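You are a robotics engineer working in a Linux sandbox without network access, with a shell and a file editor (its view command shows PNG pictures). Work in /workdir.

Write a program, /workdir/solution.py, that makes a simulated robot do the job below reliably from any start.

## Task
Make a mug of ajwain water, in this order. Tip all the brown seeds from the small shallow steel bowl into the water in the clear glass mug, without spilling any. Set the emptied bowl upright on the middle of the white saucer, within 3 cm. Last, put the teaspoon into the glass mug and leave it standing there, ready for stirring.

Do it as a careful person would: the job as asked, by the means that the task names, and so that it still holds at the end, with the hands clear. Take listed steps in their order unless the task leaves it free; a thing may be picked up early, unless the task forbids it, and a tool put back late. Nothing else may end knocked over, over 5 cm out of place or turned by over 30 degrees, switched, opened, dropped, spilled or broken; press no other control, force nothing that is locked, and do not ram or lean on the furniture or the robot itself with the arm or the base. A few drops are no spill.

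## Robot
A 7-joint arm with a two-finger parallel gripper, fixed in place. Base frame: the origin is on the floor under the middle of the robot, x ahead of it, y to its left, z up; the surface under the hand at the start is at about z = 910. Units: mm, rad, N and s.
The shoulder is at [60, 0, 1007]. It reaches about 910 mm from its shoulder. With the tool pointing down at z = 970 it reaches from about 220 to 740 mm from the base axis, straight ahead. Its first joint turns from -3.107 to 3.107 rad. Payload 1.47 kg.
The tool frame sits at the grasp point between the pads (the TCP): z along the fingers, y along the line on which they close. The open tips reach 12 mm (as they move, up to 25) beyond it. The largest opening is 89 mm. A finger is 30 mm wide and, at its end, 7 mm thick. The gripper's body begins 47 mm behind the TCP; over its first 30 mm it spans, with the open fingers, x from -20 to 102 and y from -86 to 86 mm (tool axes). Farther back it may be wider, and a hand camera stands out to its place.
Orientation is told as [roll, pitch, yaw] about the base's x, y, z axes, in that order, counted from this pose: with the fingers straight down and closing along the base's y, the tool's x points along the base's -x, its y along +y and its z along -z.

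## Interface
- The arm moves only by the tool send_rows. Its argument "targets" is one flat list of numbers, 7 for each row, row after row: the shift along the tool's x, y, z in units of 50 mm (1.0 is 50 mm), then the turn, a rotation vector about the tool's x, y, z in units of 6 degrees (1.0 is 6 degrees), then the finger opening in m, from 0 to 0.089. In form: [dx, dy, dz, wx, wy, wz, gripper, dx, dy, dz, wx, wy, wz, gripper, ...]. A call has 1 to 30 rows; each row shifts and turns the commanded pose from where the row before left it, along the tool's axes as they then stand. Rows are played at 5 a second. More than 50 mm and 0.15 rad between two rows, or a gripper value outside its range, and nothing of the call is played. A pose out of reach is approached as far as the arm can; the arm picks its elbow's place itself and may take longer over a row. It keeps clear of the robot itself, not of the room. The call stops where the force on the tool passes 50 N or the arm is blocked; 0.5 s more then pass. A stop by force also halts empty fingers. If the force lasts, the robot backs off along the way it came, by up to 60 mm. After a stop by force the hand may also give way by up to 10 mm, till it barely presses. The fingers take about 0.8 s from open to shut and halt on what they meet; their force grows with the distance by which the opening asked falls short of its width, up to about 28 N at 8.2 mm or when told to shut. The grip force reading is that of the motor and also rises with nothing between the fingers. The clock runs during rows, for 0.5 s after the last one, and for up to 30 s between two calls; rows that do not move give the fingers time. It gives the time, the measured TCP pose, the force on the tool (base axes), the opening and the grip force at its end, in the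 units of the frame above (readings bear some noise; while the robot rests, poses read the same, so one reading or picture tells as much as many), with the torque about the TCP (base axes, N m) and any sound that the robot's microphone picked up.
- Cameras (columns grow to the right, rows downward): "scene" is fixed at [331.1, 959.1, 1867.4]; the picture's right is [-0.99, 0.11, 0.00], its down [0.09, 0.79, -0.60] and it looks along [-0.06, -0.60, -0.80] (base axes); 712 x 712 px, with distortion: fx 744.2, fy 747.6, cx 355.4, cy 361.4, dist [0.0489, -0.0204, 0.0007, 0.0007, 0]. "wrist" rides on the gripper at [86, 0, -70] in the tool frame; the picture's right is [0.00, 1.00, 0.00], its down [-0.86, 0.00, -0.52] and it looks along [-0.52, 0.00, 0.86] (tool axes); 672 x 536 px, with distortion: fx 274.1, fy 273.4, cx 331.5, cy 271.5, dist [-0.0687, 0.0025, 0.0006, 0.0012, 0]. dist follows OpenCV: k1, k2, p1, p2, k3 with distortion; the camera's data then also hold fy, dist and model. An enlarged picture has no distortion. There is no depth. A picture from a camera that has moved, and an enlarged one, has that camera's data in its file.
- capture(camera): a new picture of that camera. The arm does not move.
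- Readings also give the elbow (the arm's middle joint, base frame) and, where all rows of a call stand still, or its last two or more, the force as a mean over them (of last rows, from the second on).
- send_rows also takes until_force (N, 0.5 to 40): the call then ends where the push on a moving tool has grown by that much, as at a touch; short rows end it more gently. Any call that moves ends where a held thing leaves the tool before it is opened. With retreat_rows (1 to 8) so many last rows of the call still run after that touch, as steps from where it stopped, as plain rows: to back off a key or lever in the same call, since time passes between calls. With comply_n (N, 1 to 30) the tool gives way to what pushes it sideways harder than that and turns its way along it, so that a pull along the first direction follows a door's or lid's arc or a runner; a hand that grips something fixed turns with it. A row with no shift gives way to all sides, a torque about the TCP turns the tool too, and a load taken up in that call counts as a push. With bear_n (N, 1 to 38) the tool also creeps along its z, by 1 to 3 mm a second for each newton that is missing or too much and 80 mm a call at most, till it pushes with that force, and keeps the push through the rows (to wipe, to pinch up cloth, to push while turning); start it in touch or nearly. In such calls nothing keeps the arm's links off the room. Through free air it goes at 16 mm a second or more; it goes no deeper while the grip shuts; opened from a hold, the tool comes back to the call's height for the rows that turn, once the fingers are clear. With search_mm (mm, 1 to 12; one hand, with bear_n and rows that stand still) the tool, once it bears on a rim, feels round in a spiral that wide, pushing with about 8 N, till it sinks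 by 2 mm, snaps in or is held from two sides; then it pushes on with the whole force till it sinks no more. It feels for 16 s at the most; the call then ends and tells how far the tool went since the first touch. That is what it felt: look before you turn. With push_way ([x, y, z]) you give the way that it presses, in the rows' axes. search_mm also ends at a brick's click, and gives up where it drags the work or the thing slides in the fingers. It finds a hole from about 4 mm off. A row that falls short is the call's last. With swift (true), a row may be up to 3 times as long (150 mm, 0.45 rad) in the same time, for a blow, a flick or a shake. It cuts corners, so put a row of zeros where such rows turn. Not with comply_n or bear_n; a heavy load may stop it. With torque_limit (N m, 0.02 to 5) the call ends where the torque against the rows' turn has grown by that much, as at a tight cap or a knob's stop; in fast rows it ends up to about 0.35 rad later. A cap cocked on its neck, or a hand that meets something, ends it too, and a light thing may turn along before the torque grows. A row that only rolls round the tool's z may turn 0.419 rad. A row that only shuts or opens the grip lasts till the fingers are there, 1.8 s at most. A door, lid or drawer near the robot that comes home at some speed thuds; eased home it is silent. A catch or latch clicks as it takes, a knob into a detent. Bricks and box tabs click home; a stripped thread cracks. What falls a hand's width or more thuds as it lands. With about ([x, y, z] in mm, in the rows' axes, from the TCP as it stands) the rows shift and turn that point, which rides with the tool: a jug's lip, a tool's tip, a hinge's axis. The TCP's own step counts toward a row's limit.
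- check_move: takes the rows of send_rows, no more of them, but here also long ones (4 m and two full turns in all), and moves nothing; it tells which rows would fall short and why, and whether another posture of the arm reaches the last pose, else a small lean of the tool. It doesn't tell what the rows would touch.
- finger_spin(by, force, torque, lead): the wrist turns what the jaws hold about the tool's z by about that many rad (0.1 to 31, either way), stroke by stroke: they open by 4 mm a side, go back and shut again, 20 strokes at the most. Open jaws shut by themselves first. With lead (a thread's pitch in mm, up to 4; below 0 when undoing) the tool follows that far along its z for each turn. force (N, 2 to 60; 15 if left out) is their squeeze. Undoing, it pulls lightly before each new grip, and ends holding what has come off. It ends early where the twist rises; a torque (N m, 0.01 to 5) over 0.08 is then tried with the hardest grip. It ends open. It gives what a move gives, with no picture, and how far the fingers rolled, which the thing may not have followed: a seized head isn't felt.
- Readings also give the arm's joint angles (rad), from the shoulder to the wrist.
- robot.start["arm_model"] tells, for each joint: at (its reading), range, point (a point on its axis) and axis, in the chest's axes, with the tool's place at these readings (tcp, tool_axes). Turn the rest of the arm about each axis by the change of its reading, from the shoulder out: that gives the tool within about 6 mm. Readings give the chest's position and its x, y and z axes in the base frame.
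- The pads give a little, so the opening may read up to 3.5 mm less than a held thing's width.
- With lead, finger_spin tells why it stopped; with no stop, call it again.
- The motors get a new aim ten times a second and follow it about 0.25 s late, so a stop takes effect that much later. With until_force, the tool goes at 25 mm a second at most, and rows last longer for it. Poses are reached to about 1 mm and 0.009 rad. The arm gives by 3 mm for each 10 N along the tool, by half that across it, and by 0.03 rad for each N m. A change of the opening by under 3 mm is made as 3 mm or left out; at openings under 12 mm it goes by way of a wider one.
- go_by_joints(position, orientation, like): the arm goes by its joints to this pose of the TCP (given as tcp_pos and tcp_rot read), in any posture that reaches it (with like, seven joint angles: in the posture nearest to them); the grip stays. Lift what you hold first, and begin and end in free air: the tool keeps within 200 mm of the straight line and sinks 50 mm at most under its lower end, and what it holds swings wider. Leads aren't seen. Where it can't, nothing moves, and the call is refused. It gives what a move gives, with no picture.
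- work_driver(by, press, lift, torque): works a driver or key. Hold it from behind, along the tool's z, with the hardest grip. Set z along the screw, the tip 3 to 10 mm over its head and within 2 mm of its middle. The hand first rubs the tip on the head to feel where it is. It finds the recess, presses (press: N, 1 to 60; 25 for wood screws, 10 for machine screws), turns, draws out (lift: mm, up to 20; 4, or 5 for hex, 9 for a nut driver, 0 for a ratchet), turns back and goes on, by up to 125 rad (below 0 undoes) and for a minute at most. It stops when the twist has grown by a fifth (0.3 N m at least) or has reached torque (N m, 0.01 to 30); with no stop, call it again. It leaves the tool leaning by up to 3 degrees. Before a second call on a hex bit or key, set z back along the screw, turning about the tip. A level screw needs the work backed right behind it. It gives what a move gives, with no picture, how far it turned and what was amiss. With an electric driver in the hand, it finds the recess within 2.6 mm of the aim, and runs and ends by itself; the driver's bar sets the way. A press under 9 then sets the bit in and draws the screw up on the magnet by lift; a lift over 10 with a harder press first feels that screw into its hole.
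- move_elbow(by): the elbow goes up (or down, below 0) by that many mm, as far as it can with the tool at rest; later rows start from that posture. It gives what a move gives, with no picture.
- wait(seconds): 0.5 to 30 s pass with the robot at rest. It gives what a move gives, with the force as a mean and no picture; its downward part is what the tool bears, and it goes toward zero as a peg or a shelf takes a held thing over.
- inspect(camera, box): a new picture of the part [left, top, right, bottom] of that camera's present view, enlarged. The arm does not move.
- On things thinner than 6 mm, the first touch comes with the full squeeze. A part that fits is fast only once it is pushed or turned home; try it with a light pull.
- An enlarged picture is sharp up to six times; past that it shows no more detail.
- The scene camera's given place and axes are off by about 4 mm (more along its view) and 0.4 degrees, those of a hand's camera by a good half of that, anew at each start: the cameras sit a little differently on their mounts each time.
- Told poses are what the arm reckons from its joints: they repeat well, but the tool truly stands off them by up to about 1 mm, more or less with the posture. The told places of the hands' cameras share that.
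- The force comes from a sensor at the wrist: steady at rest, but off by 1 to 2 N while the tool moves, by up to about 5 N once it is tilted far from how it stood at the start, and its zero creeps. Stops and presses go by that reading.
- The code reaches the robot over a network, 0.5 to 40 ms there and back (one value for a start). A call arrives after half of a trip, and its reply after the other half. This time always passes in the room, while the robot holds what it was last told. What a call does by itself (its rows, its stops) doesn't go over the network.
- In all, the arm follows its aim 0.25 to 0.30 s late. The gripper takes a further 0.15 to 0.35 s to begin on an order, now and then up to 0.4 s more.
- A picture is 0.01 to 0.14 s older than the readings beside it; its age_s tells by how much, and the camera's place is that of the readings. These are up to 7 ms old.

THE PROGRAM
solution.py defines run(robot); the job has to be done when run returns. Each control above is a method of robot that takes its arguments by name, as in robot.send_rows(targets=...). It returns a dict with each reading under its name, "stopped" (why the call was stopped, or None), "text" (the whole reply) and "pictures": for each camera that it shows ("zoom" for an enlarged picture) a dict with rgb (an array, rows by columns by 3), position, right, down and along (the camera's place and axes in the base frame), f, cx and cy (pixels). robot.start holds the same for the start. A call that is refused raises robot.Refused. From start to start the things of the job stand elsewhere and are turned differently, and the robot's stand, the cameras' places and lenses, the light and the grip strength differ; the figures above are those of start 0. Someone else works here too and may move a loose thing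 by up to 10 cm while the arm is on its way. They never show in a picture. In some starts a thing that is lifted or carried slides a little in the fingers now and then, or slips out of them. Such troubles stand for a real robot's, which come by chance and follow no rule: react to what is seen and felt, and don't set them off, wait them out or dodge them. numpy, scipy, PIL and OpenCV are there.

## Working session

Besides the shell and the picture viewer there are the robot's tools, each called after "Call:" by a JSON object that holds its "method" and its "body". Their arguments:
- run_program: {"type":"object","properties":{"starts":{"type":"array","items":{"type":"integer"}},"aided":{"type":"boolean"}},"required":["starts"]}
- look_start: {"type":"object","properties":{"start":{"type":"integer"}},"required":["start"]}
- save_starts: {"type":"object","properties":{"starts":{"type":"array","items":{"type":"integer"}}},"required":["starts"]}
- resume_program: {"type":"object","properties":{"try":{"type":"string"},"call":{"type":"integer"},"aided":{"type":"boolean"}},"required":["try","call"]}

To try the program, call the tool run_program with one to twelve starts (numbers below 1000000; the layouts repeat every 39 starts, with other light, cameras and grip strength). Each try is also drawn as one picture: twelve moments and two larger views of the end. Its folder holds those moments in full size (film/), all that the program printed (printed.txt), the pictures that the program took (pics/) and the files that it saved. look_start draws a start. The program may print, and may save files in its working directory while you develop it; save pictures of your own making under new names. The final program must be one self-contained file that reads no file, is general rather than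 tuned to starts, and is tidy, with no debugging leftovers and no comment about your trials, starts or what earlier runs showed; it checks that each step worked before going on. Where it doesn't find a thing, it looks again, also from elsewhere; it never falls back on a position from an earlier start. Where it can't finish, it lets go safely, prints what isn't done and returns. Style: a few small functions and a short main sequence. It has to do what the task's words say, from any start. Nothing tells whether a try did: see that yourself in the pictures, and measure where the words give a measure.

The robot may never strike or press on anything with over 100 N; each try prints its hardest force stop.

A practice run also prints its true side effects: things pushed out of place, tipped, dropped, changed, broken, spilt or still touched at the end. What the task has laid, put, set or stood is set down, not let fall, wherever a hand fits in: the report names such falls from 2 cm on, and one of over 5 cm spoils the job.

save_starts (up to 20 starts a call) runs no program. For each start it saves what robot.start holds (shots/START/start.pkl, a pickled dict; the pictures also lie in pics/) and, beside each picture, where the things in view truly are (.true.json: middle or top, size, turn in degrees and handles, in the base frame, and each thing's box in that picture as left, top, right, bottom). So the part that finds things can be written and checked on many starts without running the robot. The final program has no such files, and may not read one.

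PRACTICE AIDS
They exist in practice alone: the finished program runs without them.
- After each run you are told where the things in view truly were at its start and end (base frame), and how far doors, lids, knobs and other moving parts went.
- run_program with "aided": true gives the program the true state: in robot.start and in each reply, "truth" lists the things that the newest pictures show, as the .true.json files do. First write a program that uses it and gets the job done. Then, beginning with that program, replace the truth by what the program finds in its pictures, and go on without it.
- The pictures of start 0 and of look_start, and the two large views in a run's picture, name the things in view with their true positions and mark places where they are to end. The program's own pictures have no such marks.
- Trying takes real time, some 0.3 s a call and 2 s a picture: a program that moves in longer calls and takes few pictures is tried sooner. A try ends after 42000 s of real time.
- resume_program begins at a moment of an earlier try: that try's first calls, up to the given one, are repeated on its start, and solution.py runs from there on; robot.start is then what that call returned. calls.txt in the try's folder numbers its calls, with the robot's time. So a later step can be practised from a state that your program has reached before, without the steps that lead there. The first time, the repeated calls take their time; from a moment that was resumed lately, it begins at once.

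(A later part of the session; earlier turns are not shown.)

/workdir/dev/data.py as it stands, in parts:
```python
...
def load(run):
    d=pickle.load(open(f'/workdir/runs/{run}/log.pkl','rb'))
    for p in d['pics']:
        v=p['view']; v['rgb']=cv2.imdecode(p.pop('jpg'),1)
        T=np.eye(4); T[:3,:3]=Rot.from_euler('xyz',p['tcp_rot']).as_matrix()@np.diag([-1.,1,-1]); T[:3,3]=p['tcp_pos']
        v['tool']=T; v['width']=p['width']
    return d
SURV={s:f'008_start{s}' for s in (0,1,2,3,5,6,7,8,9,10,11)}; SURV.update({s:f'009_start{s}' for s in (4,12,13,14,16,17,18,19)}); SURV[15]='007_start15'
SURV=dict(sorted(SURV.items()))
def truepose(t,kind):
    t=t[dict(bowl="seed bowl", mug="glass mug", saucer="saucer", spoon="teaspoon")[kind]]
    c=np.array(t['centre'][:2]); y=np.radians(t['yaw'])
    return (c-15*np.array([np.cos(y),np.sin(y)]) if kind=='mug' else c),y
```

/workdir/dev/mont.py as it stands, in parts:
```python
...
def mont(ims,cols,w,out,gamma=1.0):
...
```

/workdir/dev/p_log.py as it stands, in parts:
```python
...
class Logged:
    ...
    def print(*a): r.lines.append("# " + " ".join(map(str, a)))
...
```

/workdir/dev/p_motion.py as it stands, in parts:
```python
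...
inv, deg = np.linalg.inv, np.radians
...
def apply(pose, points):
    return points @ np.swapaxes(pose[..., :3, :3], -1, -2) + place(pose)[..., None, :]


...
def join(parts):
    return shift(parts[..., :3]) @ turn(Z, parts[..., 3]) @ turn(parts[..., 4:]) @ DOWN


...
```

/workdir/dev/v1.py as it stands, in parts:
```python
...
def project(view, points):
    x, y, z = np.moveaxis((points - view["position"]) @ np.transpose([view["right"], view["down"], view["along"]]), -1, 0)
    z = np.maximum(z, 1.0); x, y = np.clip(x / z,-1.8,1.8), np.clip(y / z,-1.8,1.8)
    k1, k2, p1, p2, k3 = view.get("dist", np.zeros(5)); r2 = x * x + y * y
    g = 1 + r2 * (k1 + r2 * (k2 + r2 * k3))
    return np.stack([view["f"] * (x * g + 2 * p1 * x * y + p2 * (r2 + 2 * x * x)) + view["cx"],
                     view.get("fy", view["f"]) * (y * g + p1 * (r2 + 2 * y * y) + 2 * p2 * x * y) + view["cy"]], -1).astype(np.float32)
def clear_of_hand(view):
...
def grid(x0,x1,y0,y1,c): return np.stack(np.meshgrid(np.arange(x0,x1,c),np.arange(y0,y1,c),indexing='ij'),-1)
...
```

```bash
cd /workdir; cat dev/p_task0.py; cat dev/p_log.py; cat dev/data.py; cat dev/mont.py; cat dev/v1.py; cat dev/probe5.py
```

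```text
# ---------------------------------------------------------------- clearance
CELL = 5.0
GRID = np.stack(np.meshgrid(np.arange(-300, 1100, CELL), np.arange(-900, 1100, CELL), indexing="ij"), -1)
HAND = np.array([(x, y, z) for z, xs, ys in [
    (-20, (-15, 15), (-35, 0, 35)), (-48, (-22, 22), (-62, -30, 0, 30, 62)), (-85, (-55, 0, 35), (-50, 0, 50)),
    (-130, (-55, 0, 45), (-45, 0, 45)), (-190, (-50, 0, 50), (-50, 0, 50)), (-260, (-55, 0, 55), (-55, 0, 55)),
    (-55, (70, 100), (-15, 15)), (-80, (75, 103), (-15, 15))] for x in xs for y in ys], float)

def crowding(heights, ways):
    points = apply(ways, HAND)
    cells = np.moveaxis((points[..., :2] - GRID[0, 0]) / CELL, -1, 0)
    cost = 0
    for margin in (5, 15, 30):
        grown = ndimage.maximum_filter(heights, 2 * int(margin / CELL) + 1)
        depth = ndimage.map_coordinates(grown, cells, order=0, mode="nearest") + margin - points[..., 2]
        cost = cost + np.clip(depth, 0, 25).max(axis=(1, 2)) * 6 / margin
    return cost

BOWL_RIM, MUG_RIM = COUNTER + 38.5, COUNTER + 90
BOWL_R = 43.5
CARRY = COUNTER + 160
HEADINGS = deg(np.arange(0, 360, 15))

def pinch(side, lean=deg(20)):
    return shift([42, 0, 5]) @ turn(Y, lean) @ turn(Z, side * np.pi / 2) @ DOWN

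def at_height(pose, z):
    return shift(np.multiply.outer(z - pose[..., 2, 3], Z)) @ pose

def survey_pose(bearing):
    return shift([60,0,0]) @ turn(Z, bearing) @ shift([390, 0, COUNTER + 340]) @ turn(Y, deg(-42)) @ DOWN

def survey(arm):
    views=[]
    for k,b in enumerate(deg(np.arange(-50,101,25))):
        arm.travel(survey_pose(b))
        if k==0: arm.read(arm.robot.move_elbow(by=200), arm.pose)
        views.append(arm.picture())
    return views

def pick_bowl(arm, world):
    bowl = world.find("bowl")
    options = list(product(HEADINGS, (1, -1), deg([20, 28])))
    grips = np.array([turn(Z, h) @ pinch(s, l) for h, s, l in options])
    arm.set_grip(AJAR)
    for _ in range(4):
        g = shift(place(bowl)) @ grips
        ways = np.stack([at_height(g, CARRY), g @ shift(-45 * Z), g], 1)
        k = arm.choose(ways, crowding(world.heights("bowl"), ways[:, 1:]) + np.array([5.0 * (l > deg(21)) for _, _, l in options]))
        print('bowl grasp', np.degrees(options[k][0]), options[k][1:], arm.last_cost)
        arm.travel(ways[k, 0])
        seen = world.find("bowl", arm.picture())
        moved = gap(seen, bowl)[0]; bowl = seen
        if moved > 15: continue
        g = shift(place(bowl)) @ grips[k]
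        arm.move(g @ shift(-45 * Z))
        seen = world.find("bowl", arm.picture())
        moved = gap(seen, bowl)[0]; bowl = seen
        if moved < 6: break
        arm.move(at_height(arm.pose, CARRY))
    g = shift(place(bowl)) @ grips[k]
    arm.move(g, step=5, touch=4)
    arm.picture()
    arm.set_grip(SHUT); arm.holding = True
    arm.picture()
    arm.move(at_height(g, CARRY), step=15)
    return inv(pinch(options[k][1]))

def tipped(mug, heading, tilt):
    """Pose of the bowl with its lip over the mug; the bowl's x points away from the lip."""
    above = np.interp(tilt, deg([0, 40, 55, 70, 120]), [62, 34, 20, 14, 11])
    return shift(place(mug)) @ turn(Z, heading) @ shift(np.multiply.outer(above, Z) + 14 * X) @ turn(Y, -tilt) @ shift(BOWL_R * X)

def pour(arm, world, held):
    mug = world.find("mug"); arm.picture()
    tilts = deg(np.arange(0, 121, 15))
    for _ in range(4):
        ways = np.array([tipped(mug, h, tilts) @ inv(held) for h in HEADINGS])
        k = arm.choose(ways, crowding(world.heights("bowl"), ways))
        print('pour', np.degrees(HEADINGS[k]), arm.last_cost)
        arm.travel(ways[k, 0], step=30)
        seen = world.find("mug", arm.picture())
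        moved = gap(seen, mug)[0]; mug = seen
        if moved < 15: break
    def go(a, b, s): arm.move(*tipped(mug, HEADINGS[k], deg(np.linspace(a, b, int(abs(b - a) / s) + 1))) @ inv(held), swing=.14)
    go(0, 40, 4)
    mug = world.find("mug", arm.picture())
    go(40, 85, 2); arm.picture()
    go(85, 120, 2); arm.move(*[arm.pose] * 5); arm.picture()
    go(120, 0, 6); arm.picture()

def set_bowl(arm, world, held):
    saucer = world.find("saucer")
    for _ in range(4):
        g = shift(np.r_[place(saucer)[:2], BOWL_RIM + 6]) @ turn(Z, HEADINGS) @ inv(held)
        ways = np.stack([at_height(g, CARRY), g @ shift(-45 * Z), g], 1)
        k = arm.choose(ways, crowding(world.heights("bowl"), ways[:, 1:]))
        print('set', np.degrees(HEADINGS[k]), arm.last_cost)
        arm.travel(ways[k, 0], step=30)
        seen = world.find("saucer", arm.picture())
        moved = gap(seen, saucer)[0]; saucer = seen
        if moved < 4: break
    arm.move(shift(15 * Z) @ g[k], step=20); arm.picture()
    arm.move(shift(-8 * Z) @ g[k], step=2, touch=2)
    arm.set_grip(AJAR)
    arm.move(arm.pose @ shift(-45 * Z), step=15); arm.move(at_height(arm.pose, CARRY)); arm.picture()

def spoon_grip(pitch, side):
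    """Tool pose in the spoon's frame (x to its tip, origin on the counter): the lowest finger corner is on the counter."""
    corner = -15 * np.sign(pitch) if pitch else 0
    return shift([-40 + (8 if pitch == 0 else 22 if pitch < 0 else 0), 0, 0]) @ turn(Y, -pitch) @ shift([-corner, 0, TIP]) @ turn(Z, side) @ DOWN

def pick_spoon(arm, world):
    spoon = world.find("spoon")
    options = list(product(deg([-20, -10, 0, 10, 20, 30, 40]), (0, np.pi)))
    grips = np.array([spoon_grip(*o) for o in options])
    liking = np.array([abs(p - deg(30)) * 8 + 6 * (s > 0) for p, s in options])
    for _ in range(4):
        g = spoon @ grips
        ways = np.stack([at_height(g, CARRY - 10), shift(40 * Z) @ g, g], 1)
        k = arm.choose(ways, crowding(world.heights("spoon"), ways[:, 1:]) + liking)
        print('spoon', np.degrees(options[k]), arm.last_cost)
        arm.travel(ways[k, 0])
        seen = world.find("spoon", arm.picture())
        moved = gap(seen, spoon)[0]; spoon = seen
        if moved > 15: continue
        arm.move(shift(30 * Z) @ spoon @ grips[k])
        seen = world.find("spoon", arm.picture())
        moved = gap(seen, spoon)[0]; spoon = seen
        if moved < 6: break
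        arm.move(at_height(arm.pose, CARRY))
    g = spoon @ grips[k]
    arm.move(shift(8 * Z) @ g, step=10)
    arm.move(shift(-5 * Z) @ g, step=1.5, touch=2.5)
    arm.picture()
    arm.set_grip(SHUT); arm.holding = True
    held = inv(arm.pose) @ spoon
    arm.picture()
    arm.move(at_height(g, CARRY - 10), step=15); arm.picture()
    return held

def stood(mug, heading, lean):
    return shift(np.r_[place(mug)[:2], COUNTER + 9]) @ turn(Z, heading) @ shift(np.tan(lean) * 30 * X) @ turn(Y, np.pi / 2 - lean) @ shift([-74.5, 0, -11])

def stand_spoon(arm, world, held):
    mug = world.find("mug")
    options = list(product(HEADINGS, deg([15, 25])))
    for _ in range(4):
        ends = np.array([stood(mug, *o) for o in options])
        ways = np.stack([shift(115 * Z) @ ends, ends @ shift(-70 * X), ends], 1) @ inv(held)
        k = arm.choose(ways, crowding(world.heights("spoon"), ways))
        print('stand', np.degrees(options[k]), arm.last_cost)
        arm.move(at_height(arm.pose, CARRY + 40))
        arm.travel(ways[k, 0], step=30)
        seen = world.find("mug", arm.picture())
        moved = gap(seen, mug)[0]; mug = seen
        if moved < 4: break
    arm.move(ways[k, 1], step=15); arm.picture()
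    arm.move(ends[k] @ shift(-15 * X) @ inv(held), step=5, touch=3); 
    arm.move(ends[k] @ shift(8 * X) @ inv(held), step=1.5, touch=2); print('bottom at', place(inv(ends[k]) @ arm.pose @ held)); arm.picture()
    arm.set_grip(0.022); arm.picture()
    arm.move(arm.pose @ shift(-50 * Z), step=12)
    arm.move(at_height(arm.pose, CARRY + 60)); arm.picture()

class World:
    NAMES = dict(bowl="seed bowl", mug="glass mug", saucer="saucer", spoon="teaspoon")
    def __init__(s, robot): s.robot = robot
    def find(s, kind, view=None):
        t = s.robot.known[s.NAMES[kind]]; c = np.array(t["centre"]); yaw = deg(t["yaw"])
        if kind == "mug": return shift(np.r_[c[:2] - 15 * np.array([np.cos(yaw), np.sin(yaw)]), MUG_RIM])
        if kind == "spoon": return shift(np.r_[c[:2], COUNTER]) @ turn(Z, yaw)
        return shift(np.r_[c[:2], BOWL_RIM if kind == "bowl" else 930])
    def heights(s, but):
        h = np.full(GRID.shape[:2], COUNTER - 15)
        for t in s.robot.all.values():
            if "size" not in t or "centre" not in t or t["name"] == s.NAMES[but]: continue
            q = (GRID - t["centre"][:2]) @ turn(Z, deg(t["yaw"]))[:2, :2]
            m = np.sum((q / t["size"][:2] * 2) ** 2, -1) < 1.1
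            h[m] = np.maximum(h[m], t["foot_top_z"][1])
        return h

def job(robot):
    arm = Arm(robot); world = World(robot)
    survey(arm)
    for _ in range(3):
        try:
            held = pick_bowl(arm, world); pour(arm, world, held); set_bowl(arm, world, held); break
        except Slipped: print("SLIPPED bowl"); arm.picture(); robot.capture(camera="scene"); robot.wait(seconds=1); arm.move(at_height(arm.pose, CARRY)); arm.picture()
    for _ in range(3):
        try:
            held = pick_spoon(arm, world); stand_spoon(arm, world, held); break
        except Slipped: print("SLIPPED spoon"); arm.picture(); robot.capture(camera="scene"); arm.set_grip(AJAR); arm.move(at_height(arm.pose, CARRY)); arm.picture()

import pickle, sys, os
class Logged:
    """Development wrapper: logs calls and stores pictures with the truth."""
    def __init__(s, robot):
        s._r = robot; s.start = robot.start; s.Refused = robot.Refused; s.known = {}; s.all = {}; s.log = []; s.last = robot.start; s.n = 0; s.lines=[]
        s.note(robot.start)
    def note(s, r):
        for t in r.get("truth", []):
            if "centre" in t:
                s.known[t["name"]] = t; s.all[(t["name"], t["yaw"] if t["name"] == "steel tumbler" and 0 else 0, round(t["centre"][1] / 300) if t["name"] == "steel tumbler" else 0)] = t
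    def __getattr__(s, name):
        def call(**kw):
            r = getattr(s._r, name)(**kw); s.n += 1; s.note(r)
            f = sys._getframe(1); names = []
            while f and f.f_code.co_name not in ("run", "<module>"): names.append(f.f_code.co_name); f = f.f_back
            where = "<".join(n for n in names if n not in ("move", "picture", "job", "call"))
            if "tcp_pos" in r:
                s.last = r
                extra = [l[:110] for l in r["text"].split("\n") if not l.startswith(("time_s", "tcp_", "contact_f", "moment", "width", "finger_f", "joint", "elbow", "chest", "mean f"))]
                s.lines.append(f"{s.n} {where} t={r['time_s']} p={r['tcp_pos']} F={r['contact_force']} w={r['width']} ff={r['finger_force']} q={np.round(r['joint angles'],2).tolist()} {extra or ''}")
            elif name == "check_move":
                if "would fall short" in r: s.lines.append(f"{s.n} {where} check: {r['text'][:200]}")
            for cam, p in r.get("pictures", {}).items():
                s.log.append(dict(n=s.n, where=where, cam=cam, view={k: v for k, v in p.items() if k != "rgb"}, jpg=cv2.imencode(".png", p["rgb"])[1], truth=dict(s.known), seen=[t["name"] for t in r.get("truth", [])], tcp_pos=s.last["tcp_pos"], tcp_rot=s.last["tcp_rot"], width=s.last["width"]))
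                k = s.known
                s.lines.append(f"{s.n} {where} PIC " + " ".join(f"{n[-5:]}={k[n]['centre']},{k[n]['yaw']},{k[n]['tilt']}" for n in ("seed bowl", "glass mug", "saucer", "teaspoon") if n in k))
            return r
        return call

_say = print
def run(robot):
    r = Logged(robot)
    global print
    def print(*a): r.lines.append("# " + " ".join(map(str, a)))
    try:
        job(r)
    except Exception as e:
        import traceback; r.lines.append(traceback.format_exc()); _say("EXC", repr(e))
    finally:
        pickle.dump(dict(pics=r.log, all=r.all, start={k: v for k, v in robot.start.items() if k != "pictures"}), open("log.pkl", "wb"))
        open("log.txt", "w").write("\n".join(r.lines) + "\n")
        for l in r.lines:
            if l.startswith("# SL") or l.startswith("# Not"): _say(l)
import pickle,glob,cv2,numpy as np,sys
sys.path.insert(0,'/workdir/dev')
from mont import mont
from scipy.spatial.transform import Rotation as Rot
def load(run):
    d=pickle.load(open(f'/workdir/runs/{run}/log.pkl','rb'))
    for p in d['pics']:
        v=p['view']; v['rgb']=cv2.imdecode(p.pop('jpg'),1)
        T=np.eye(4); T[:3,:3]=Rot.from_euler('xyz',p['tcp_rot']).as_matrix()@np.diag([-1.,1,-1]); T[:3,3]=p['tcp_pos']
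        v['tool']=T; v['width']=p['width']
    return d
SURV={s:f'008_start{s}' for s in (0,1,2,3,5,6,7,8,9,10,11)}; SURV.update({s:f'009_start{s}' for s in (4,12,13,14,16,17,18,19)}); SURV[15]='007_start15'
SURV=dict(sorted(SURV.items()))
def truepose(t,kind):
    t=t[dict(bowl="seed bowl", mug="glass mug", saucer="saucer", spoon="teaspoon")[kind]]
    c=np.array(t['centre'][:2]); y=np.radians(t['yaw'])
    return (c-15*np.array([np.cos(y),np.sin(y)]) if kind=='mug' else c),y
import sys,cv2,numpy as np
def mont(ims,cols,w,out,gamma=1.0):
    h=max(int(i.shape[0]*w/i.shape[1]) for i in ims); T=[]
    for i in ims:
        r=cv2.resize(i,(w,int(i.shape[0]*w/i.shape[1])),interpolation=cv2.INTER_AREA if w<i.shape[1] else cv2.INTER_CUBIC)
        if r.ndim==2: r=np.dstack([r]*3)
        T.append(np.pad(r,((0,h-r.shape[0]),(0,0),(0,0))))
    while len(T)%cols: T.append(T[0]*0)
    m=np.vstack([np.hstack(T[k:k+cols]) for k in range(0,len(T),cols)])
    if gamma!=1: m=(255*(m/255.)**gamma).astype(np.uint8)
    cv2.imwrite(out,m)
if __name__=='__main__':
    mont([cv2.imread(f) for f in sys.argv[4:]],int(sys.argv[1]),int(sys.argv[2]),'/tmp/m.png',float(sys.argv[3]))
import sys; sys.path.insert(0,'/workdir/dev')
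from p_motion import *
from data import *
def project(view, points):
    x, y, z = np.moveaxis((points - view["position"]) @ np.transpose([view["right"], view["down"], view["along"]]), -1, 0)
    z = np.maximum(z, 1.0); x, y = np.clip(x / z,-1.8,1.8), np.clip(y / z,-1.8,1.8)
    k1, k2, p1, p2, k3 = view.get("dist", np.zeros(5)); r2 = x * x + y * y
    g = 1 + r2 * (k1 + r2 * (k2 + r2 * k3))
    return np.stack([view["f"] * (x * g + 2 * p1 * x * y + p2 * (r2 + 2 * x * x)) + view["cx"],
                     view.get("fy", view["f"]) * (y * g + p1 * (r2 + 2 * y * y) + 2 * p2 * x * y) + view["cy"]], -1).astype(np.float32)
def clear_of_hand(view):
    mask=np.ones(view['rgb'].shape[:2],np.uint8); w=view['width']/2
    tip=25.5-13*(w/44.5)**3
    parts=[[(x,s*y,z) for x in (-18,18) for y,z in ((w-2,tip+3),(w+10,tip+3),(w+18,tip-35),(w-2,tip-40))] for s in (-1,1)]
    parts+=[[(x,s*y,z) for x in (-14,14) for y,z in ((w-2,tip-35),(w+20,tip-35),(w+52,-50),(0,-50))] for s in (-1,1)]
    parts+=[[(x,y,z) for x in (-20,24) for y in (-62,62) for z in (-44,-90)]]
    for p in parts:
        u=project(view,apply(view['tool'],np.array(p,float))); cv2.fillConvexPoly(mask,cv2.convexHull(u.astype(np.int32)),0)
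    return mask
def grid(x0,x1,y0,y1,c): return np.stack(np.meshgrid(np.arange(x0,x1,c),np.arange(y0,y1,c),indexing='ij'),-1)
def warp(view,G,z,img):
    u=project(view,np.dstack([G,np.full(G.shape[:2],z)]))
    return cv2.remap(img,u,None,cv2.INTER_LINEAR)
if __name__=='__main__':
  out=[]
  for s in map(int,sys.argv[1:]):
    d=load(SURV[s]); V=[p['view'] for p in d['pics'] if 'survey' in p['where']]
    G=grid(-200,1100,-700,1100,2.)
    W=[];M=[]
    for v in V:
        v['mask']=clear_of_hand(v)
        g=cv2.cvtColor(v['rgb'],cv2.COLOR_RGB2GRAY).astype(np.float32)
        w=np.log(warp(v,G,910,g)+10); m=cv2.erode(warp(v,G,910,v['mask']),np.ones((9,9)))
        W.append(cv2.GaussianBlur(w,(0,0),1.0)-cv2.GaussianBlur(w,(0,0),4)); M.append(m>0)
    bl=lambda a:cv2.GaussianBlur(a,(0,0),5)
    E=[bl(w*w) for w in W]
    best=np.full((len(V),)+G.shape[:2],-1.)
    for i in range(len(V)):
        for j in range(i+1,min(i+3,len(V))):
            n=2*bl(W[i]*W[j])/(E[i]+E[j]+1e-5); n[~(M[i]&M[j])]=-1
            best[i]=np.maximum(best[i],n); best[j]=np.maximum(best[j],n)
    col=np.ma.median(np.ma.array([warp(v,G,910,v['rgb']) for v in V],mask=~np.repeat(np.array(M)[...,None],3,-1)),0).filled(0).astype(np.uint8)[...,::-1]
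    out+=[(255*(col/255)**.7).astype(np.uint8),cv2.applyColorMap((np.clip(best.max(0),0,1)*255).astype(np.uint8),cv2.COLORMAP_JET)]
  v=V[3]; o=v['rgb'][...,::-1].copy(); o[v['mask']==0,2]=160; out.append(o)
  mont(out,2,800,'/tmp/m.png')
def job(robot):
    arm = Arm(robot)
    fan = deg(np.arange(-50,101,25))
    here = np.arctan2(arm.pose[1,3], arm.pose[0,3]-60)
    arm.travel(survey_pose(np.clip(here, fan[0], deg(85))))
    arm.read(arm.robot.move_elbow(by=200), arm.pose)
    def survey():
        for b in fan[::-1]:
            arm.travel(survey_pose(b)); arm.picture()
    survey()
```

View /workdir/start0/pics/000_scene.png

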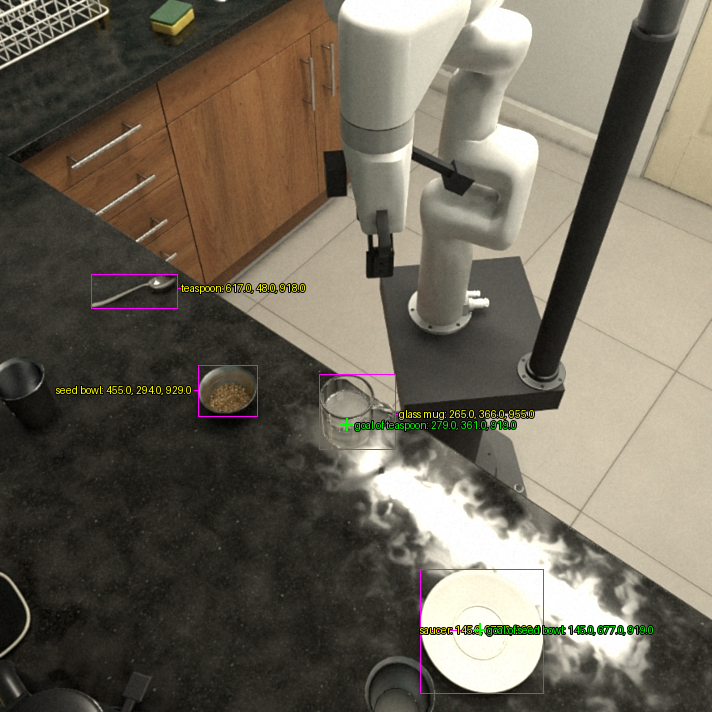

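```bash
cd /workdir; ls runs; python3 -c "
import sys; sys.path.insert(0,'dev')
from data import *
d=load(SURV[3]); V=[p['view'] for p in d['pics'] if 'survey' in p['where']]
mont([v['rgb'][...,::-1] for v in V[1:7]],3,600,'/tmp/m.png',0.8)
for k,t in d['all'].items(): print(t['name'],t['centre'],t.get('size'),t['yaw'],t.get('foot_top_z'))
print(d['start']['arm_model'])
"
```

```text
002_start0
003_start15
004_start15
005_start15
006_start15
007_start15
008_start0
008_start1
008_start10
008_start11
008_start2
008_start3
008_start4
008_start5
008_start6
008_start7
008_start8
008_start9
009_start12
009_start13
009_start14
009_start16
009_start17
009_start18
009_start19
009_start4
seed bowl [465.0, 478.0, 1060.0] [87.0, 85.0, 39.0] 75.0 [998.0, 1123.0]
glass mug [449.0, 472.0, 955.0] [108.0, 77.0, 90.0] -126.0 [910.0, 1000.0]
saucer [126.0, 559.0, 920.0] [150.0, 148.0, 20.0] -45.0 [910.0, 930.0]
teaspoon [568.0, 144.0, 918.0] [149.0, 32.0, 15.0] -7.0 [910.0, 925.0]
steel tumbler [226.0, 651.0, 957.0] [76.0, 74.0, 93.0] -45.0 [910.0, 1003.0]
steel tumbler [711.0, 174.0, 957.0] [76.0, 74.0, 93.0] -45.0 [910.0, 1003.0]Traceback (most recent call last):
  File "<string>", line 6, in <module>
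    for k,t in d['all'].items(): print(t['name'],t['centre'],t.get('size'),t['yaw'],t.get('foot_top_z'))
                                                                           ~^^^^^^^
KeyError: 'yaw'
```

View /tmp/m.png

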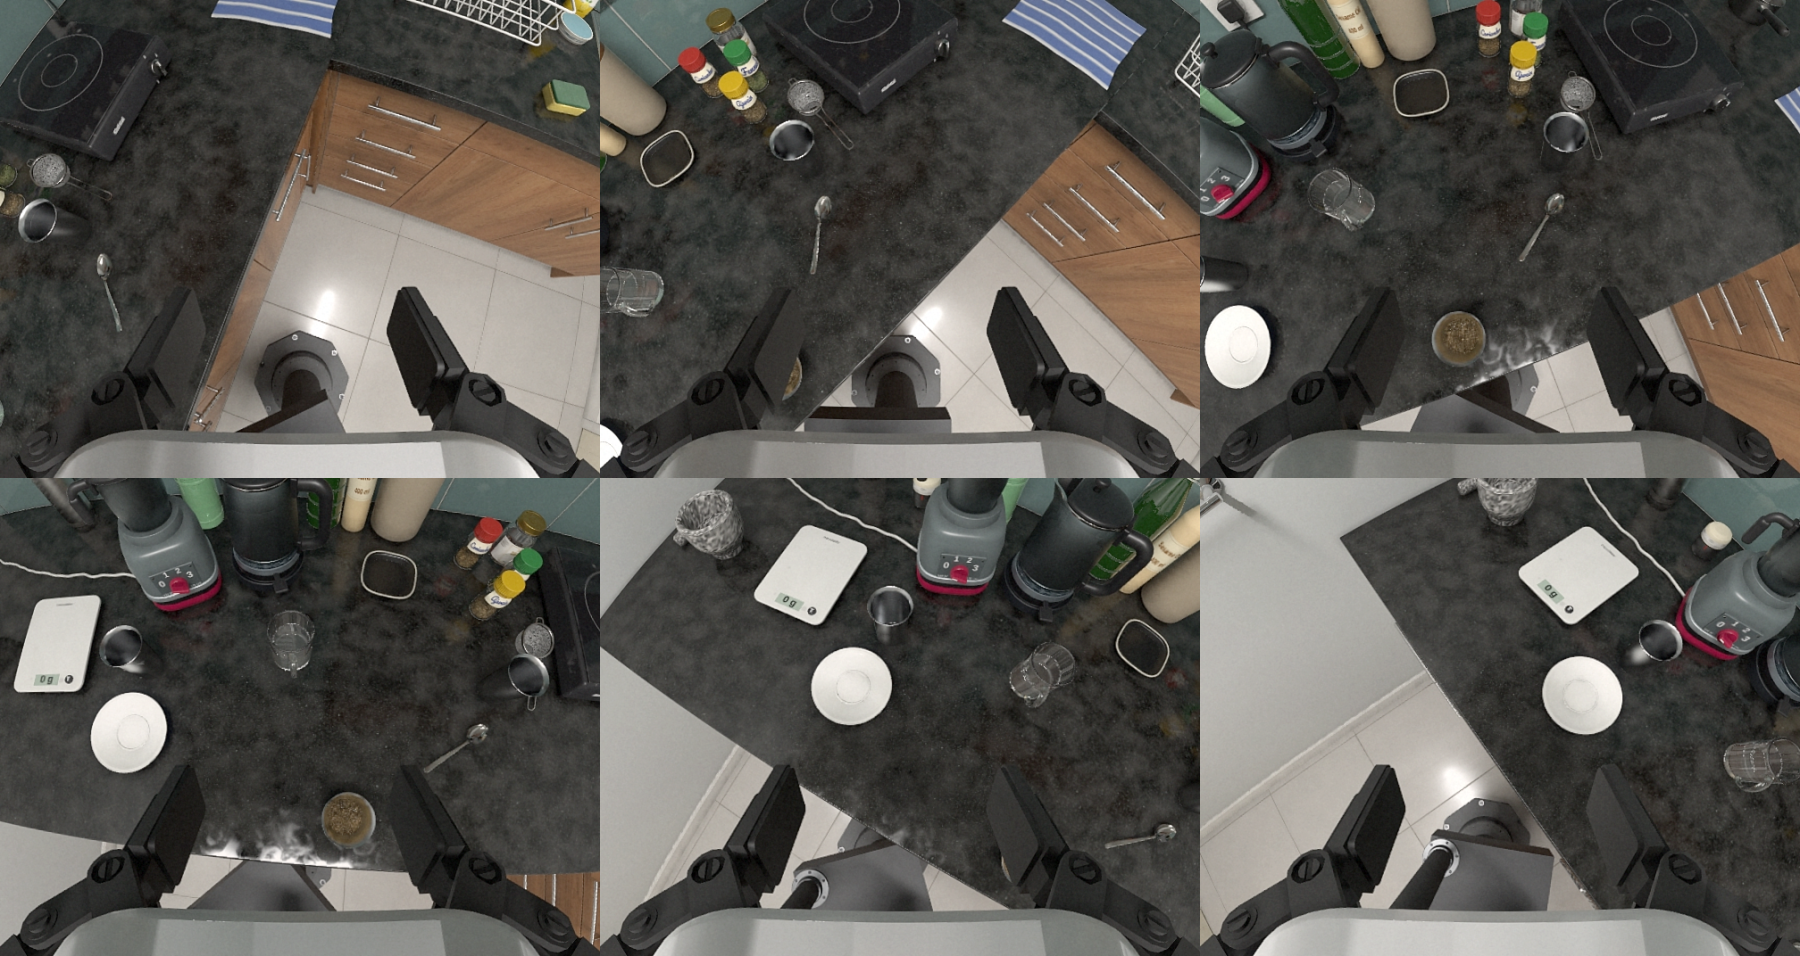

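```bash
cd /workdir; cat > /tmp/a.py <<'E'
import sys; sys.path.insert(0,'dev')
from data import *
from p_motion import *
np.set_printoptions(precision=1,suppress=True,linewidth=200)
for s in SURV:
    d=load(SURV[s]); t=[p for p in d['pics'] if 'survey' in p['where']][-1]['truth']
    o=f'{s:2d} '
    for k in ('bowl','mug','saucer','spoon'):
        c,y=truepose(t,k); o+=f"{k} r={np.hypot(c[0]-60,c[1]):.0f} b={np.degrees(np.arctan2(c[1],c[0]-60)):4.0f}"+(f" y={np.degrees(y):4.0f}" if k in('mug','spoon') else '')+" | "
    o+=' '.join(f"T({np.hypot(x['centre'][0]-60,x['centre'][1]):.0f},{np.degrees(np.arctan2(x['centre'][1],x['centre'][0]-60)):.0f})" for k,x in d['all'].items() if 'tumbler' in k[0])
    print(o)
    if s==3: A=d['all']; M=d['start']['arm_model']
for k,t in A.items(): print({a:b for a,b in t.items() if a!='box'})
print(M)
for s in (0,1,2,5,6,7,8,10,11,15):
    d=load(SURV[s]); print(s,end=' ')
    for p in d['pics']:
        if p['width']<12 and 'spoon' not in p['where']:
            b=p['truth']['seed bowl']; print(apply(inv(p['view']['tool']),np.array([b['centre']]))[0],end='')
    print()
E
python3 /tmp/a.py
```

```text
 0 bowl r=492 b=  37 | mug r=423 b=  59 y= 163 | saucer r=682 b=  83 | spoon r=559 b=   5 y=-163 | T(741,22) T(783,75)
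 1 bowl r=734 b=  49 | mug r=387 b=  51 y= 107 | saucer r=497 b=  82 | spoon r=498 b=  36 y= 140 | T(695,21) T(740,77)
 2 bowl r=744 b=  36 | mug r=521 b=  69 y=  85 | saucer r=634 b=  92 | spoon r=418 b=  11 y=  92 | T(695,21) T(740,77)
 3 bowl r=334 b=  35 | mug r=627 b=  51 y=-126 | saucer r=563 b=  83 | spoon r=528 b=  16 y=  -7 | T(672,76) T(674,15)
 4 bowl r=680 b=  44 | mug r=596 b=  65 y=  77 | saucer r=525 b=  97 | spoon r=340 b=  27 y=-141 | T(629,23)
 5 bowl r=521 b=  27 | mug r=582 b=  44 y=-165 | saucer r=533 b=  81 | spoon r=608 b=  -1 y=  98 | T(695,21) T(740,77)
 6 bowl r=621 b=  26 | mug r=444 b=  48 y=  50 | saucer r=333 b=  70 | spoon r=608 b=  -3 y= -32 | T(674,15) T(672,76)
 7 bowl r=518 b=  48 | mug r=379 b=  52 y=-115 | saucer r=529 b=  94 | spoon r=593 b=  16 y= -85 | T(695,21) T(740,77)
 8 bowl r=611 b=  39 | mug r=406 b=  34 y=-177 | saucer r=567 b=  94 | spoon r=643 b=   3 y=  35 | T(695,21) T(740,77)
 9 bowl r=358 b=  34 | mug r=633 b=  45 y= -61 | saucer r=535 b=  89 | spoon r=615 b=  26 y= -34 | T(717,17) T(715,74)
10 bowl r=692 b=  37 | mug r=391 b=  54 y=  79 | saucer r=512 b=  83 | spoon r=628 b=  25 y=  47 | T(695,21) T(740,77)
11 bowl r=616 b=  61 | mug r=438 b=  32 y= 167 | saucer r=483 b=  87 | spoon r=555 b=  36 y= -19 | T(695,21) T(740,77)
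12 bowl r=403 b=  30 | mug r=674 b=  61 y= -82 | saucer r=486 b=  67 | spoon r=383 b=  44 y=-136 | T(695,21)
13 bowl r=662 b=  -3 | mug r=531 b=  12 y=  66 | saucer r=331 b=  27 | spoon r=530 b= -43 y=  22 | T(660,32) T(654,-30)
14 bowl r=713 b=  33 | mug r=530 b=  48 y=-149 | saucer r=490 b=  75 | spoon r=647 b=  19 y= -28 | 
15 bowl r=676 b=  41 | mug r=395 b=  43 y= 160 | saucer r=475 b=  77 | spoon r=535 b=  18 y=-149 | T(676,24) T(768,80)
16 bowl r=766 b=  32 | mug r=793 b=  55 y=-136 | saucer r=634 b=  70 | spoon r=589 b=  33 y= 163 | 
17 bowl r=401 b=  -8 | mug r=660 b=  -8 y=  75 | saucer r=358 b=  28 | spoon r=542 b= -19 y=  41 | T(660,32) T(654,-30)
18 bowl r=496 b=  30 | mug r=286 b=  33 y= 121 | saucer r=508 b=  54 | spoon r=438 b=  12 y= 115 | T(674,15) T(672,76)
19 bowl r=395 b=  47 | mug r=640 b=  53 y= -67 | saucer r=625 b=  87 | spoon r=502 b=  16 y=  69 | 
{'name': 'seed bowl', 'centre': [465.0, 478.0, 1060.0], 'size': [87.0, 85.0, 39.0], 'yaw': 75.0, 'tilt': 117, 'foot_top_z': [998.0, 1123.0]}
{'name': 'glass mug', 'centre': [449.0, 472.0, 955.0], 'size': [108.0, 77.0, 90.0], 'yaw': -126.0, 'tilt': 0, 'foot_top_z': [910.0, 1000.0], 'handles': [[419.0, 432.0, 966.0]]}
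{'name': 'saucer', 'centre': [126.0, 559.0, 920.0], 'size': [150.0, 148.0, 20.0], 'yaw': -45.0, 'tilt': 0, 'foot_top_z': [910.0, 930.0]}
{'name': 'teaspoon', 'centre': [568.0, 144.0, 918.0], 'size': [149.0, 32.0, 15.0], 'yaw': -7.0, 'tilt': 0, 'foot_top_z': [910.0, 925.0], 'handles': [[547.0, 146.0, 917.0]]}
{'name': 'steel tumbler', 'centre': [226.0, 651.0, 957.0], 'size': [76.0, 74.0, 93.0], 'yaw': -45.0, 'tilt': 0, 'foot_top_z': [910.0, 1003.0]}
{'name': 'steel tumbler', 'centre': [711.0, 174.0, 957.0], 'size': [76.0, 74.0, 93.0], 'yaw': -45.0, 'tilt': 0, 'foot_top_z': [910.0, 1003.0]}
{'name': 'kettle switch', 'centre': [524.0, 598.0, 948.0], 'handles': [[522.0, 593.0, 952.0]], 'moves': 'turns', 'axis': [0.92, -0.39, 0.0], 'pivot': [539.0, 634.0, 948.0], 'now': 0.0, 'shut_open': [0.0, 14.0]}
{'name': 'black dish', 'centre': [737.0, 492.0, 917.0], 'size': [116.0, 116.0, 14.0], 'yaw': -54.0, 'tilt': 0, 'foot_top_z': [910.0, 924.0]}
{'name': 'kettle', 'centre': [582.0, 664.0, 1014.0], 'size': [195.0, 132.0, 175.0], 'yaw': -53.0, 'tilt': 0, 'foot_top_z': [926.0, 1101.0], 'handles': [[631.0, 599.0, 1034.0]]}
{'name': 'kettle lid', 'centre': [565.0, 687.0, 1105.0], 'handles': [[556.0, 699.0, 1128.0]], 'moves': 'turns', 'axis': [0.8, 0.6, 0.0], 'pivot': [598.0, 643.0, 1105.0], 'now': -0.0, 'shut_open': [0.0, 82.0]}
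{'name': 'kettle base', 'centre': [563.0, 689.0, 921.0], 'size': [156.0, 156.0, 23.0], 'yaw': -53.0, 'tilt': 0, 'foot_top_z': [910.0, 933.0]}
{'name': 'grinder dial', 'centre': [368.0, 695.0, 982.0], 'handles': [[365.0, 688.0, 982.0]], 'moves': 'turns', 'axis': [0.34, 0.94, 0.0], 'pivot': [370.0, 702.0, 982.0], 'now': 0.0, 'shut_open': [0.0, 144.0]}
{'name': 'mixer grinder', 'centre': [397.0, 776.0, 988.0], 'size': [159.0, 159.0, 156.0], 'yaw': -20.0, 'tilt': 0, 'foot_top_z': [910.0, 1066.0]}
{'name': 'grinder jar', 'centre': [375.0, 784.0, 1109.0], 'size': [139.0, 90.0, 118.0], 'yaw': 160.0, 'tilt': 0, 'foot_top_z': [1050.0, 1168.0], 'handles': [[318.0, 805.0, 1109.0]]}
{'name': 'grinder jar lid', 'centre': [397.0, 776.0, 1172.0], 'size': [101.0, 101.0, 47.0], 'yaw': 160.0, 'tilt': 0, 'foot_top_z': [1148.0, 1195.0]}
{'name': 'tea strainer', 'centre': [817.0, 152.0, 934.0], 'size': [184.0, 65.0, 47.0], 'yaw': 43.0, 'tilt': 0, 'foot_top_z': [910.0, 957.0], 'handles': [[787.0, 125.0, 924.0]]}
{'name': 'kettle cord', 'centre': [660.0, 815.0, 954.0], 'corners': [[679.0, 841.0, 964.0], [679.0, 841.0, 971.0], [627.0, 737.0, 917.0], [627.0, 737.0, 917.0]], 'top_z': 1050.0}
{'name': 'jar lid', 'centre': [840.0, 306.0, 995.0], 'size': [48.0, 48.0, 16.0], 'yaw': -57.0, 'tilt': 0, 'foot_top_z': [987.0, 1003.0]}
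{'name': 'ajwain jar', 'centre': [840.0, 306.0, 955.0], 'size': [52.0, 52.0, 90.0], 'yaw': -57.0, 'tilt': 0, 'foot_top_z': [910.0, 1000.0]}
{'name': 'water bottle', 'centre': [538.0, 893.0, 1041.0], 'size': [78.0, 78.0, 263.0], 'yaw': -25.0, 'tilt': 0, 'foot_top_z': [910.0, 1173.0]}
{'at': [1.09676, -0.2042, 0.0171, 1.41756, 0.00367, 1.92894, -2.02598], 'range': [[-3.05433, 3.05433], [-2.02458, 2.05949], [-3.05433, 3.05433], [-0.05236, 3.15905], [-3.05433, 3.05433], [-1.65806, 3.10669], [-3.05433, 3.05433]], 'point': [[60.0, 0.0, 0.0], [60.0, 0.0, 0.0], [32.9, -52.9, 286.9], [55.6, -6.7, 297.6], [184.7, 257.2, 489.9], [184.7, 257.2, 489.9], [218.1, 325.3, 392.9]], 'axis': [[0.0, 0.0, 1.0], [-0.8898, 0.4564, 0.0], [-0.0925, -0.1804, 0.9792], [-0.8972, 0.4415, -0.0035], [0.4126, 0.8411, 0.3497], [-0.8978, 0.4404, 0.0], [-0.0004, -0.0008, -1.0]], 'slides': [False, False, False, False, False, False, False], 'tcp': [218.0, 325.2, 243.1], 'tool_axes': [[-1.0, 0.0008, 0.0004], [0.0008, 1.0, -0.0008], [-0.0004, -0.0008, -1.0]]}
0 [ -0.4 -31.9  36.8][  0.1 -31.1  36.5][  0.1 -30.7  47.1][  0.  -30.6  47.2][  0.1 -30.9  47.7][ -0.3 -30.8  47.6][  0.1 -30.2  50. ][ -0.3 -31.4  49.3][ -0.9 -31.1  49.4]
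1 [ 0.6 31.9 36.9][ 0.5 32.1 37. ][ 1.5 31.1 36.8][ 0.6 31.3 37. ][ 0.7 30.3 37.1][ 0.5 31.2 37.1][ 1.  31.6 36.2][ 0.6 31.9 36.4][ 2.  31.7 36.3]
2 [ 0.3 31.5 36.5][ 0.5 31.4 36.7][ 0.3 31.4 37.4][-0.3 31.8 37. ][ 0.2 31.5 36.8][ 0.3 30.9 36.9][ 0.3 32.1 36.7][-0.2 31.5 36.9][ 0.5 31.9 37.3]
5 [-0.4 32.  36.7][-0.6 31.6 36.7][-1.1 31.3 37.8][-0.7 31.7 36.8][-0.4 30.4 36.5][-0.9 29.5 37.9][-0.3 31.2 37.7][-0.2 30.9 37.2][-0.5 30.4 37.7]
6 [-0.2 30.8 37.6][ 0.1 30.6 36.8][-0.1 30.5 37.1][-0.1 31.3 36.4][-0.4 30.9 36.2][-0.1 31.1 36.4][ 0.1 31.1 36.7][-0.2 31.4 37.3][ 0.1 31.2 36.7]
7 [ -0.8 -31.7  37.7][ -0.1 -31.4  38.2][ -0.1 -31.   38.1][ -0.2 -31.6  38.2][ -0.1 -31.1  37.9][ -0.  -31.5  37.2][ -0.1 -31.6  37.7][  0.4 -31.2  38.2][  0.4 -31.2  38.4]
8 [-0.2 30.7 36.4][-0.6 31.2 36.7][ 0.3 30.4 37.2][-0.3 31.  36.7][ 0.2 31.7 36.4][-0.5 31.4 36.2][ 0.2 30.6 35.9][ 0.8 30.6 43.6][ 1.  30.7 43. ][ -51.7 -781.9  175.6][ -51.7 -781.9  175.6]
10 [-0.1 30.6 37. ][-0.8 30.6 36.9][ 0. 31. 37.][-0.1 31.6 37.2][ 0.5 31.5 36.8][-0.4 31.1 37.2][ 0.1 31.5 37.5][ 0.3 31.2 37.3][-0.5 30.9 37.5]
11 [-0.2 31.1 37.3][-0.3 31.4 40.6][-0.1 30.8 40.9][ 0.4 30.6 41.2][ 0.5 30.7 40.9][ 0.5 30.6 40.8][-0.  31.3 47.7][ 1.  31.2 48.5][ 0.6 31.2 48.1]
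15 [-0.  30.9 36.1][ 0.8 30.8 36.6][ 0.  30.9 37.9][ 0.1 30.4 42.2][-0.1 31.  42.1][ 0.2 31.  42.6][-0.7 31.2 42.8][-0.  31.  41.8][-0.2 31.1 42.5][238.3 413.4 122.7][238.3 413.4 122.7]
```

```bash
cd /workdir; cat > dev/v2.py <<'E'
import sys,time; sys.path.insert(0,'/workdir/dev')
from v1 import *
from scipy.signal import fftconvolve
def prep(v):
    v['shade']=np.log(cv2.cvtColor(v['rgb'],cv2.COLOR_RGB2GRAY).astype(np.float32)+10); v['clear']=clear_of_hand(v).astype(np.float32); return v
blur=lambda a,s:cv2.GaussianBlur(a,(0,0),s)
def edges(views,G,z,cell,floor=0.03):
    tot=0;n=0
    for v in views:
        u=project(v,np.dstack([G,np.full(G.shape[:2],z)]))
        g=cv2.remap(v['shade'],u,None,cv2.INTER_LINEAR); m=cv2.erode(cv2.remap(v['clear'],u,None,cv2.INTER_LINEAR),np.ones((5,5)))
        gx,gy=cv2.Sobel(g,-1,0,1,scale=1/8),cv2.Sobel(g,-1,1,0,scale=1/8)
        a,b,p=blur(gx*gx-gy*gy,.8),blur(2*gx*gy,.8),blur(gx*gx+gy*gy,.8)
        tot=tot+m*(a+1j*b)/(p+floor**2); n=n+m
    return tot/np.maximum(n,2)
def template(points,cell):
    """closed outline -> kernel"""
    t=np.gradient(points); R=int(np.abs(points).max()/cell)+2
    K=np.zeros((2*R+1,2*R+1),np.complex64); w=np.abs(t)
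    np.add.at(K,(np.rint(points.real/cell).astype(int)+R,np.rint(points.imag/cell).astype(int)+R),-np.conj(t/w)**2*w/w.sum())
    return K
def ring(r): return r*np.exp(1j*np.linspace(0,2*np.pi,400))
def corr(E,K): return fftconvolve(E,K[::-1,::-1],'same').real
def peaks(S,G,n=4,w=15):
    m=(S==ndimage.maximum_filter(S,2*w+1))&(S>0.05); i=np.argsort(-S[m])[:n]
    return list(zip(S[m][i],G[m][i]))
if __name__=='__main__':
  np.set_printoptions(precision=0,suppress=True,linewidth=200)
  for s in SURV:
    d=load(SURV[s]); P=[p for p in d['pics'] if 'survey' in p['where']]; V=[prep(p['view']) for p in P]; t=P[-1]['truth']
    G=grid(-200,900,-600,900,2.); o=f'{s:2d}'; t0=time.time()
    for kind,z,r in (('bowl',948.5,43),('saucer',930,74.5),('mug',1000,37)):
        S=corr(edges(V,G,z,2.),template(ring(r),2.)); c,_=truepose(t,kind)
        o+=f' | {kind} '+' '.join(f"{a:.2f}"+(f"*{np.linalg.norm(p-c):.0f}" if np.linalg.norm(p-c)<15 else '') for a,p in peaks(S,G))
    print(o,round(time.time()-t0,1))
E
python3 dev/v2.py
```

```text
 0 | bowl 0.90*1 0.44 0.44 0.40 | saucer 0.98*6 0.50 0.40 0.38 | mug 0.77 0.73 0.60*2 0.41 0.7
 1 | bowl 0.76*3 0.52 0.45 0.41 | saucer 0.94*4 0.44 0.42 0.38 | mug 0.79 0.79 0.42*4 0.38 0.6
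 2 | bowl 0.85*4 0.49 0.44 0.40 | saucer 0.98*4 0.43 0.42 0.41 | mug 0.80 0.79 0.49*4 0.43 0.7
 3 | bowl 0.84*2 0.48 0.47 0.41 | saucer 0.99*2 0.44 0.44 0.41 | mug 0.84 0.83 0.62*2 0.49 0.6
 4 | bowl 0.83*5 0.50 0.43 0.40 | saucer 0.91*8 0.43 0.41 0.40 | mug 0.84 0.80 0.51*7 0.37 0.7
 5 | bowl 0.74*1 0.48 0.41 0.39 | saucer 0.94*4 0.42 0.41 0.38 | mug 0.82 0.80 0.46*4 0.44 0.7
 6 | bowl 0.94*4 0.50 0.47 0.47 | saucer 0.90*3 0.49 0.44 0.41 | mug 0.85 0.78 0.55*3 0.40 0.7
 7 | bowl 0.89*3 0.59 0.50 0.48 | saucer 0.94*3 0.44 0.43 0.41 | mug 0.84 0.80 0.43*2 0.41 0.6
 8 | bowl 0.93*2 0.50 0.50 0.48 | saucer 0.99*4 0.43 0.40 0.39 | mug 0.86 0.83 0.64*2 0.48 0.8
 9 | bowl 0.84*2 0.49 0.40 0.39 | saucer 0.98*1 0.44 0.42 0.42 | mug 0.84 0.79 0.63*1 0.49 0.6
10 | bowl 0.93*3 0.54 0.52 0.48 | saucer 0.95*3 0.47 0.42 0.41 | mug 0.84 0.75 0.53*4 0.47 0.7
11 | bowl 0.93*5 0.51 0.45 0.42 | saucer 0.87*4 0.43 0.42 0.39 | mug 0.85 0.83 0.62*4 0.38 0.7
12 | bowl 0.74*5 0.55 0.48 0.42 | saucer 0.93*4 0.48 0.41 0.40 | mug 0.80 0.79 0.53*3 0.46 0.8
13 | bowl 0.86*2 0.54 0.46 0.40 | saucer 0.84*3 0.40 0.40 0.33 | mug 0.86 0.83 0.53*2 0.38 0.7
14 | bowl 0.94*4 0.47 0.38 0.36 | saucer 0.89*3 0.48 0.44 0.38 | mug 0.86 0.79 0.60*2 0.34 0.9
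15 | bowl 0.94*1 0.56 0.49 0.48 | saucer 0.89*1 0.42 0.38 0.38 | mug 0.83 0.80 0.63*2 0.39 0.8
16 | bowl 0.85*7 0.45 0.35 0.35 | saucer 0.97*6 0.46 0.35 0.35 | mug 0.82 0.81 0.54*6 0.35 0.7
17 | bowl 0.77*3 0.56 0.46 0.40 | saucer 0.89*5 0.41 0.40 0.32 | mug 0.88 0.83 0.49 0.45*2 0.7
18 | bowl 0.81*2 0.49 0.47 0.39 | saucer 0.88*2 0.45 0.41 0.39 | mug 0.82 0.79 0.37 0.35*7 0.6
19 | bowl 0.68*3 0.47 0.39 0.34 | saucer 0.98*3 0.48 0.42 0.38 | mug 0.82 0.77 0.60*1 0.48 0.7
```

```bash
cd /workdir; cat > /tmp/a.py <<'E'
import sys; sys.path.insert(0,'dev')
from v2 import *
out=[]
for s in (18,17,1,7,16,8):
    d=load(SURV[s]); P=[p for p in d['pics'] if 'survey' in p['where']]; V=[prep(p['view']) for p in P]; t=P[-1]['truth']
    c,y=truepose(t,'mug'); L=[]
    for v in V:
        u=project(v,np.r_[c,955.]); L.append((abs(u[0]-335),u,v))
    L.sort(key=lambda a:a[0])
    for _,u,v in L[:3]:
        out.append(cv2.getRectSubPix(v['rgb'],(130,130),tuple(map(float,u)))[...,::-1])
mont(out,6,280,'/tmp/m.png',0.7)
E
python3 /tmp/a.py
```

```text
(no output)
```

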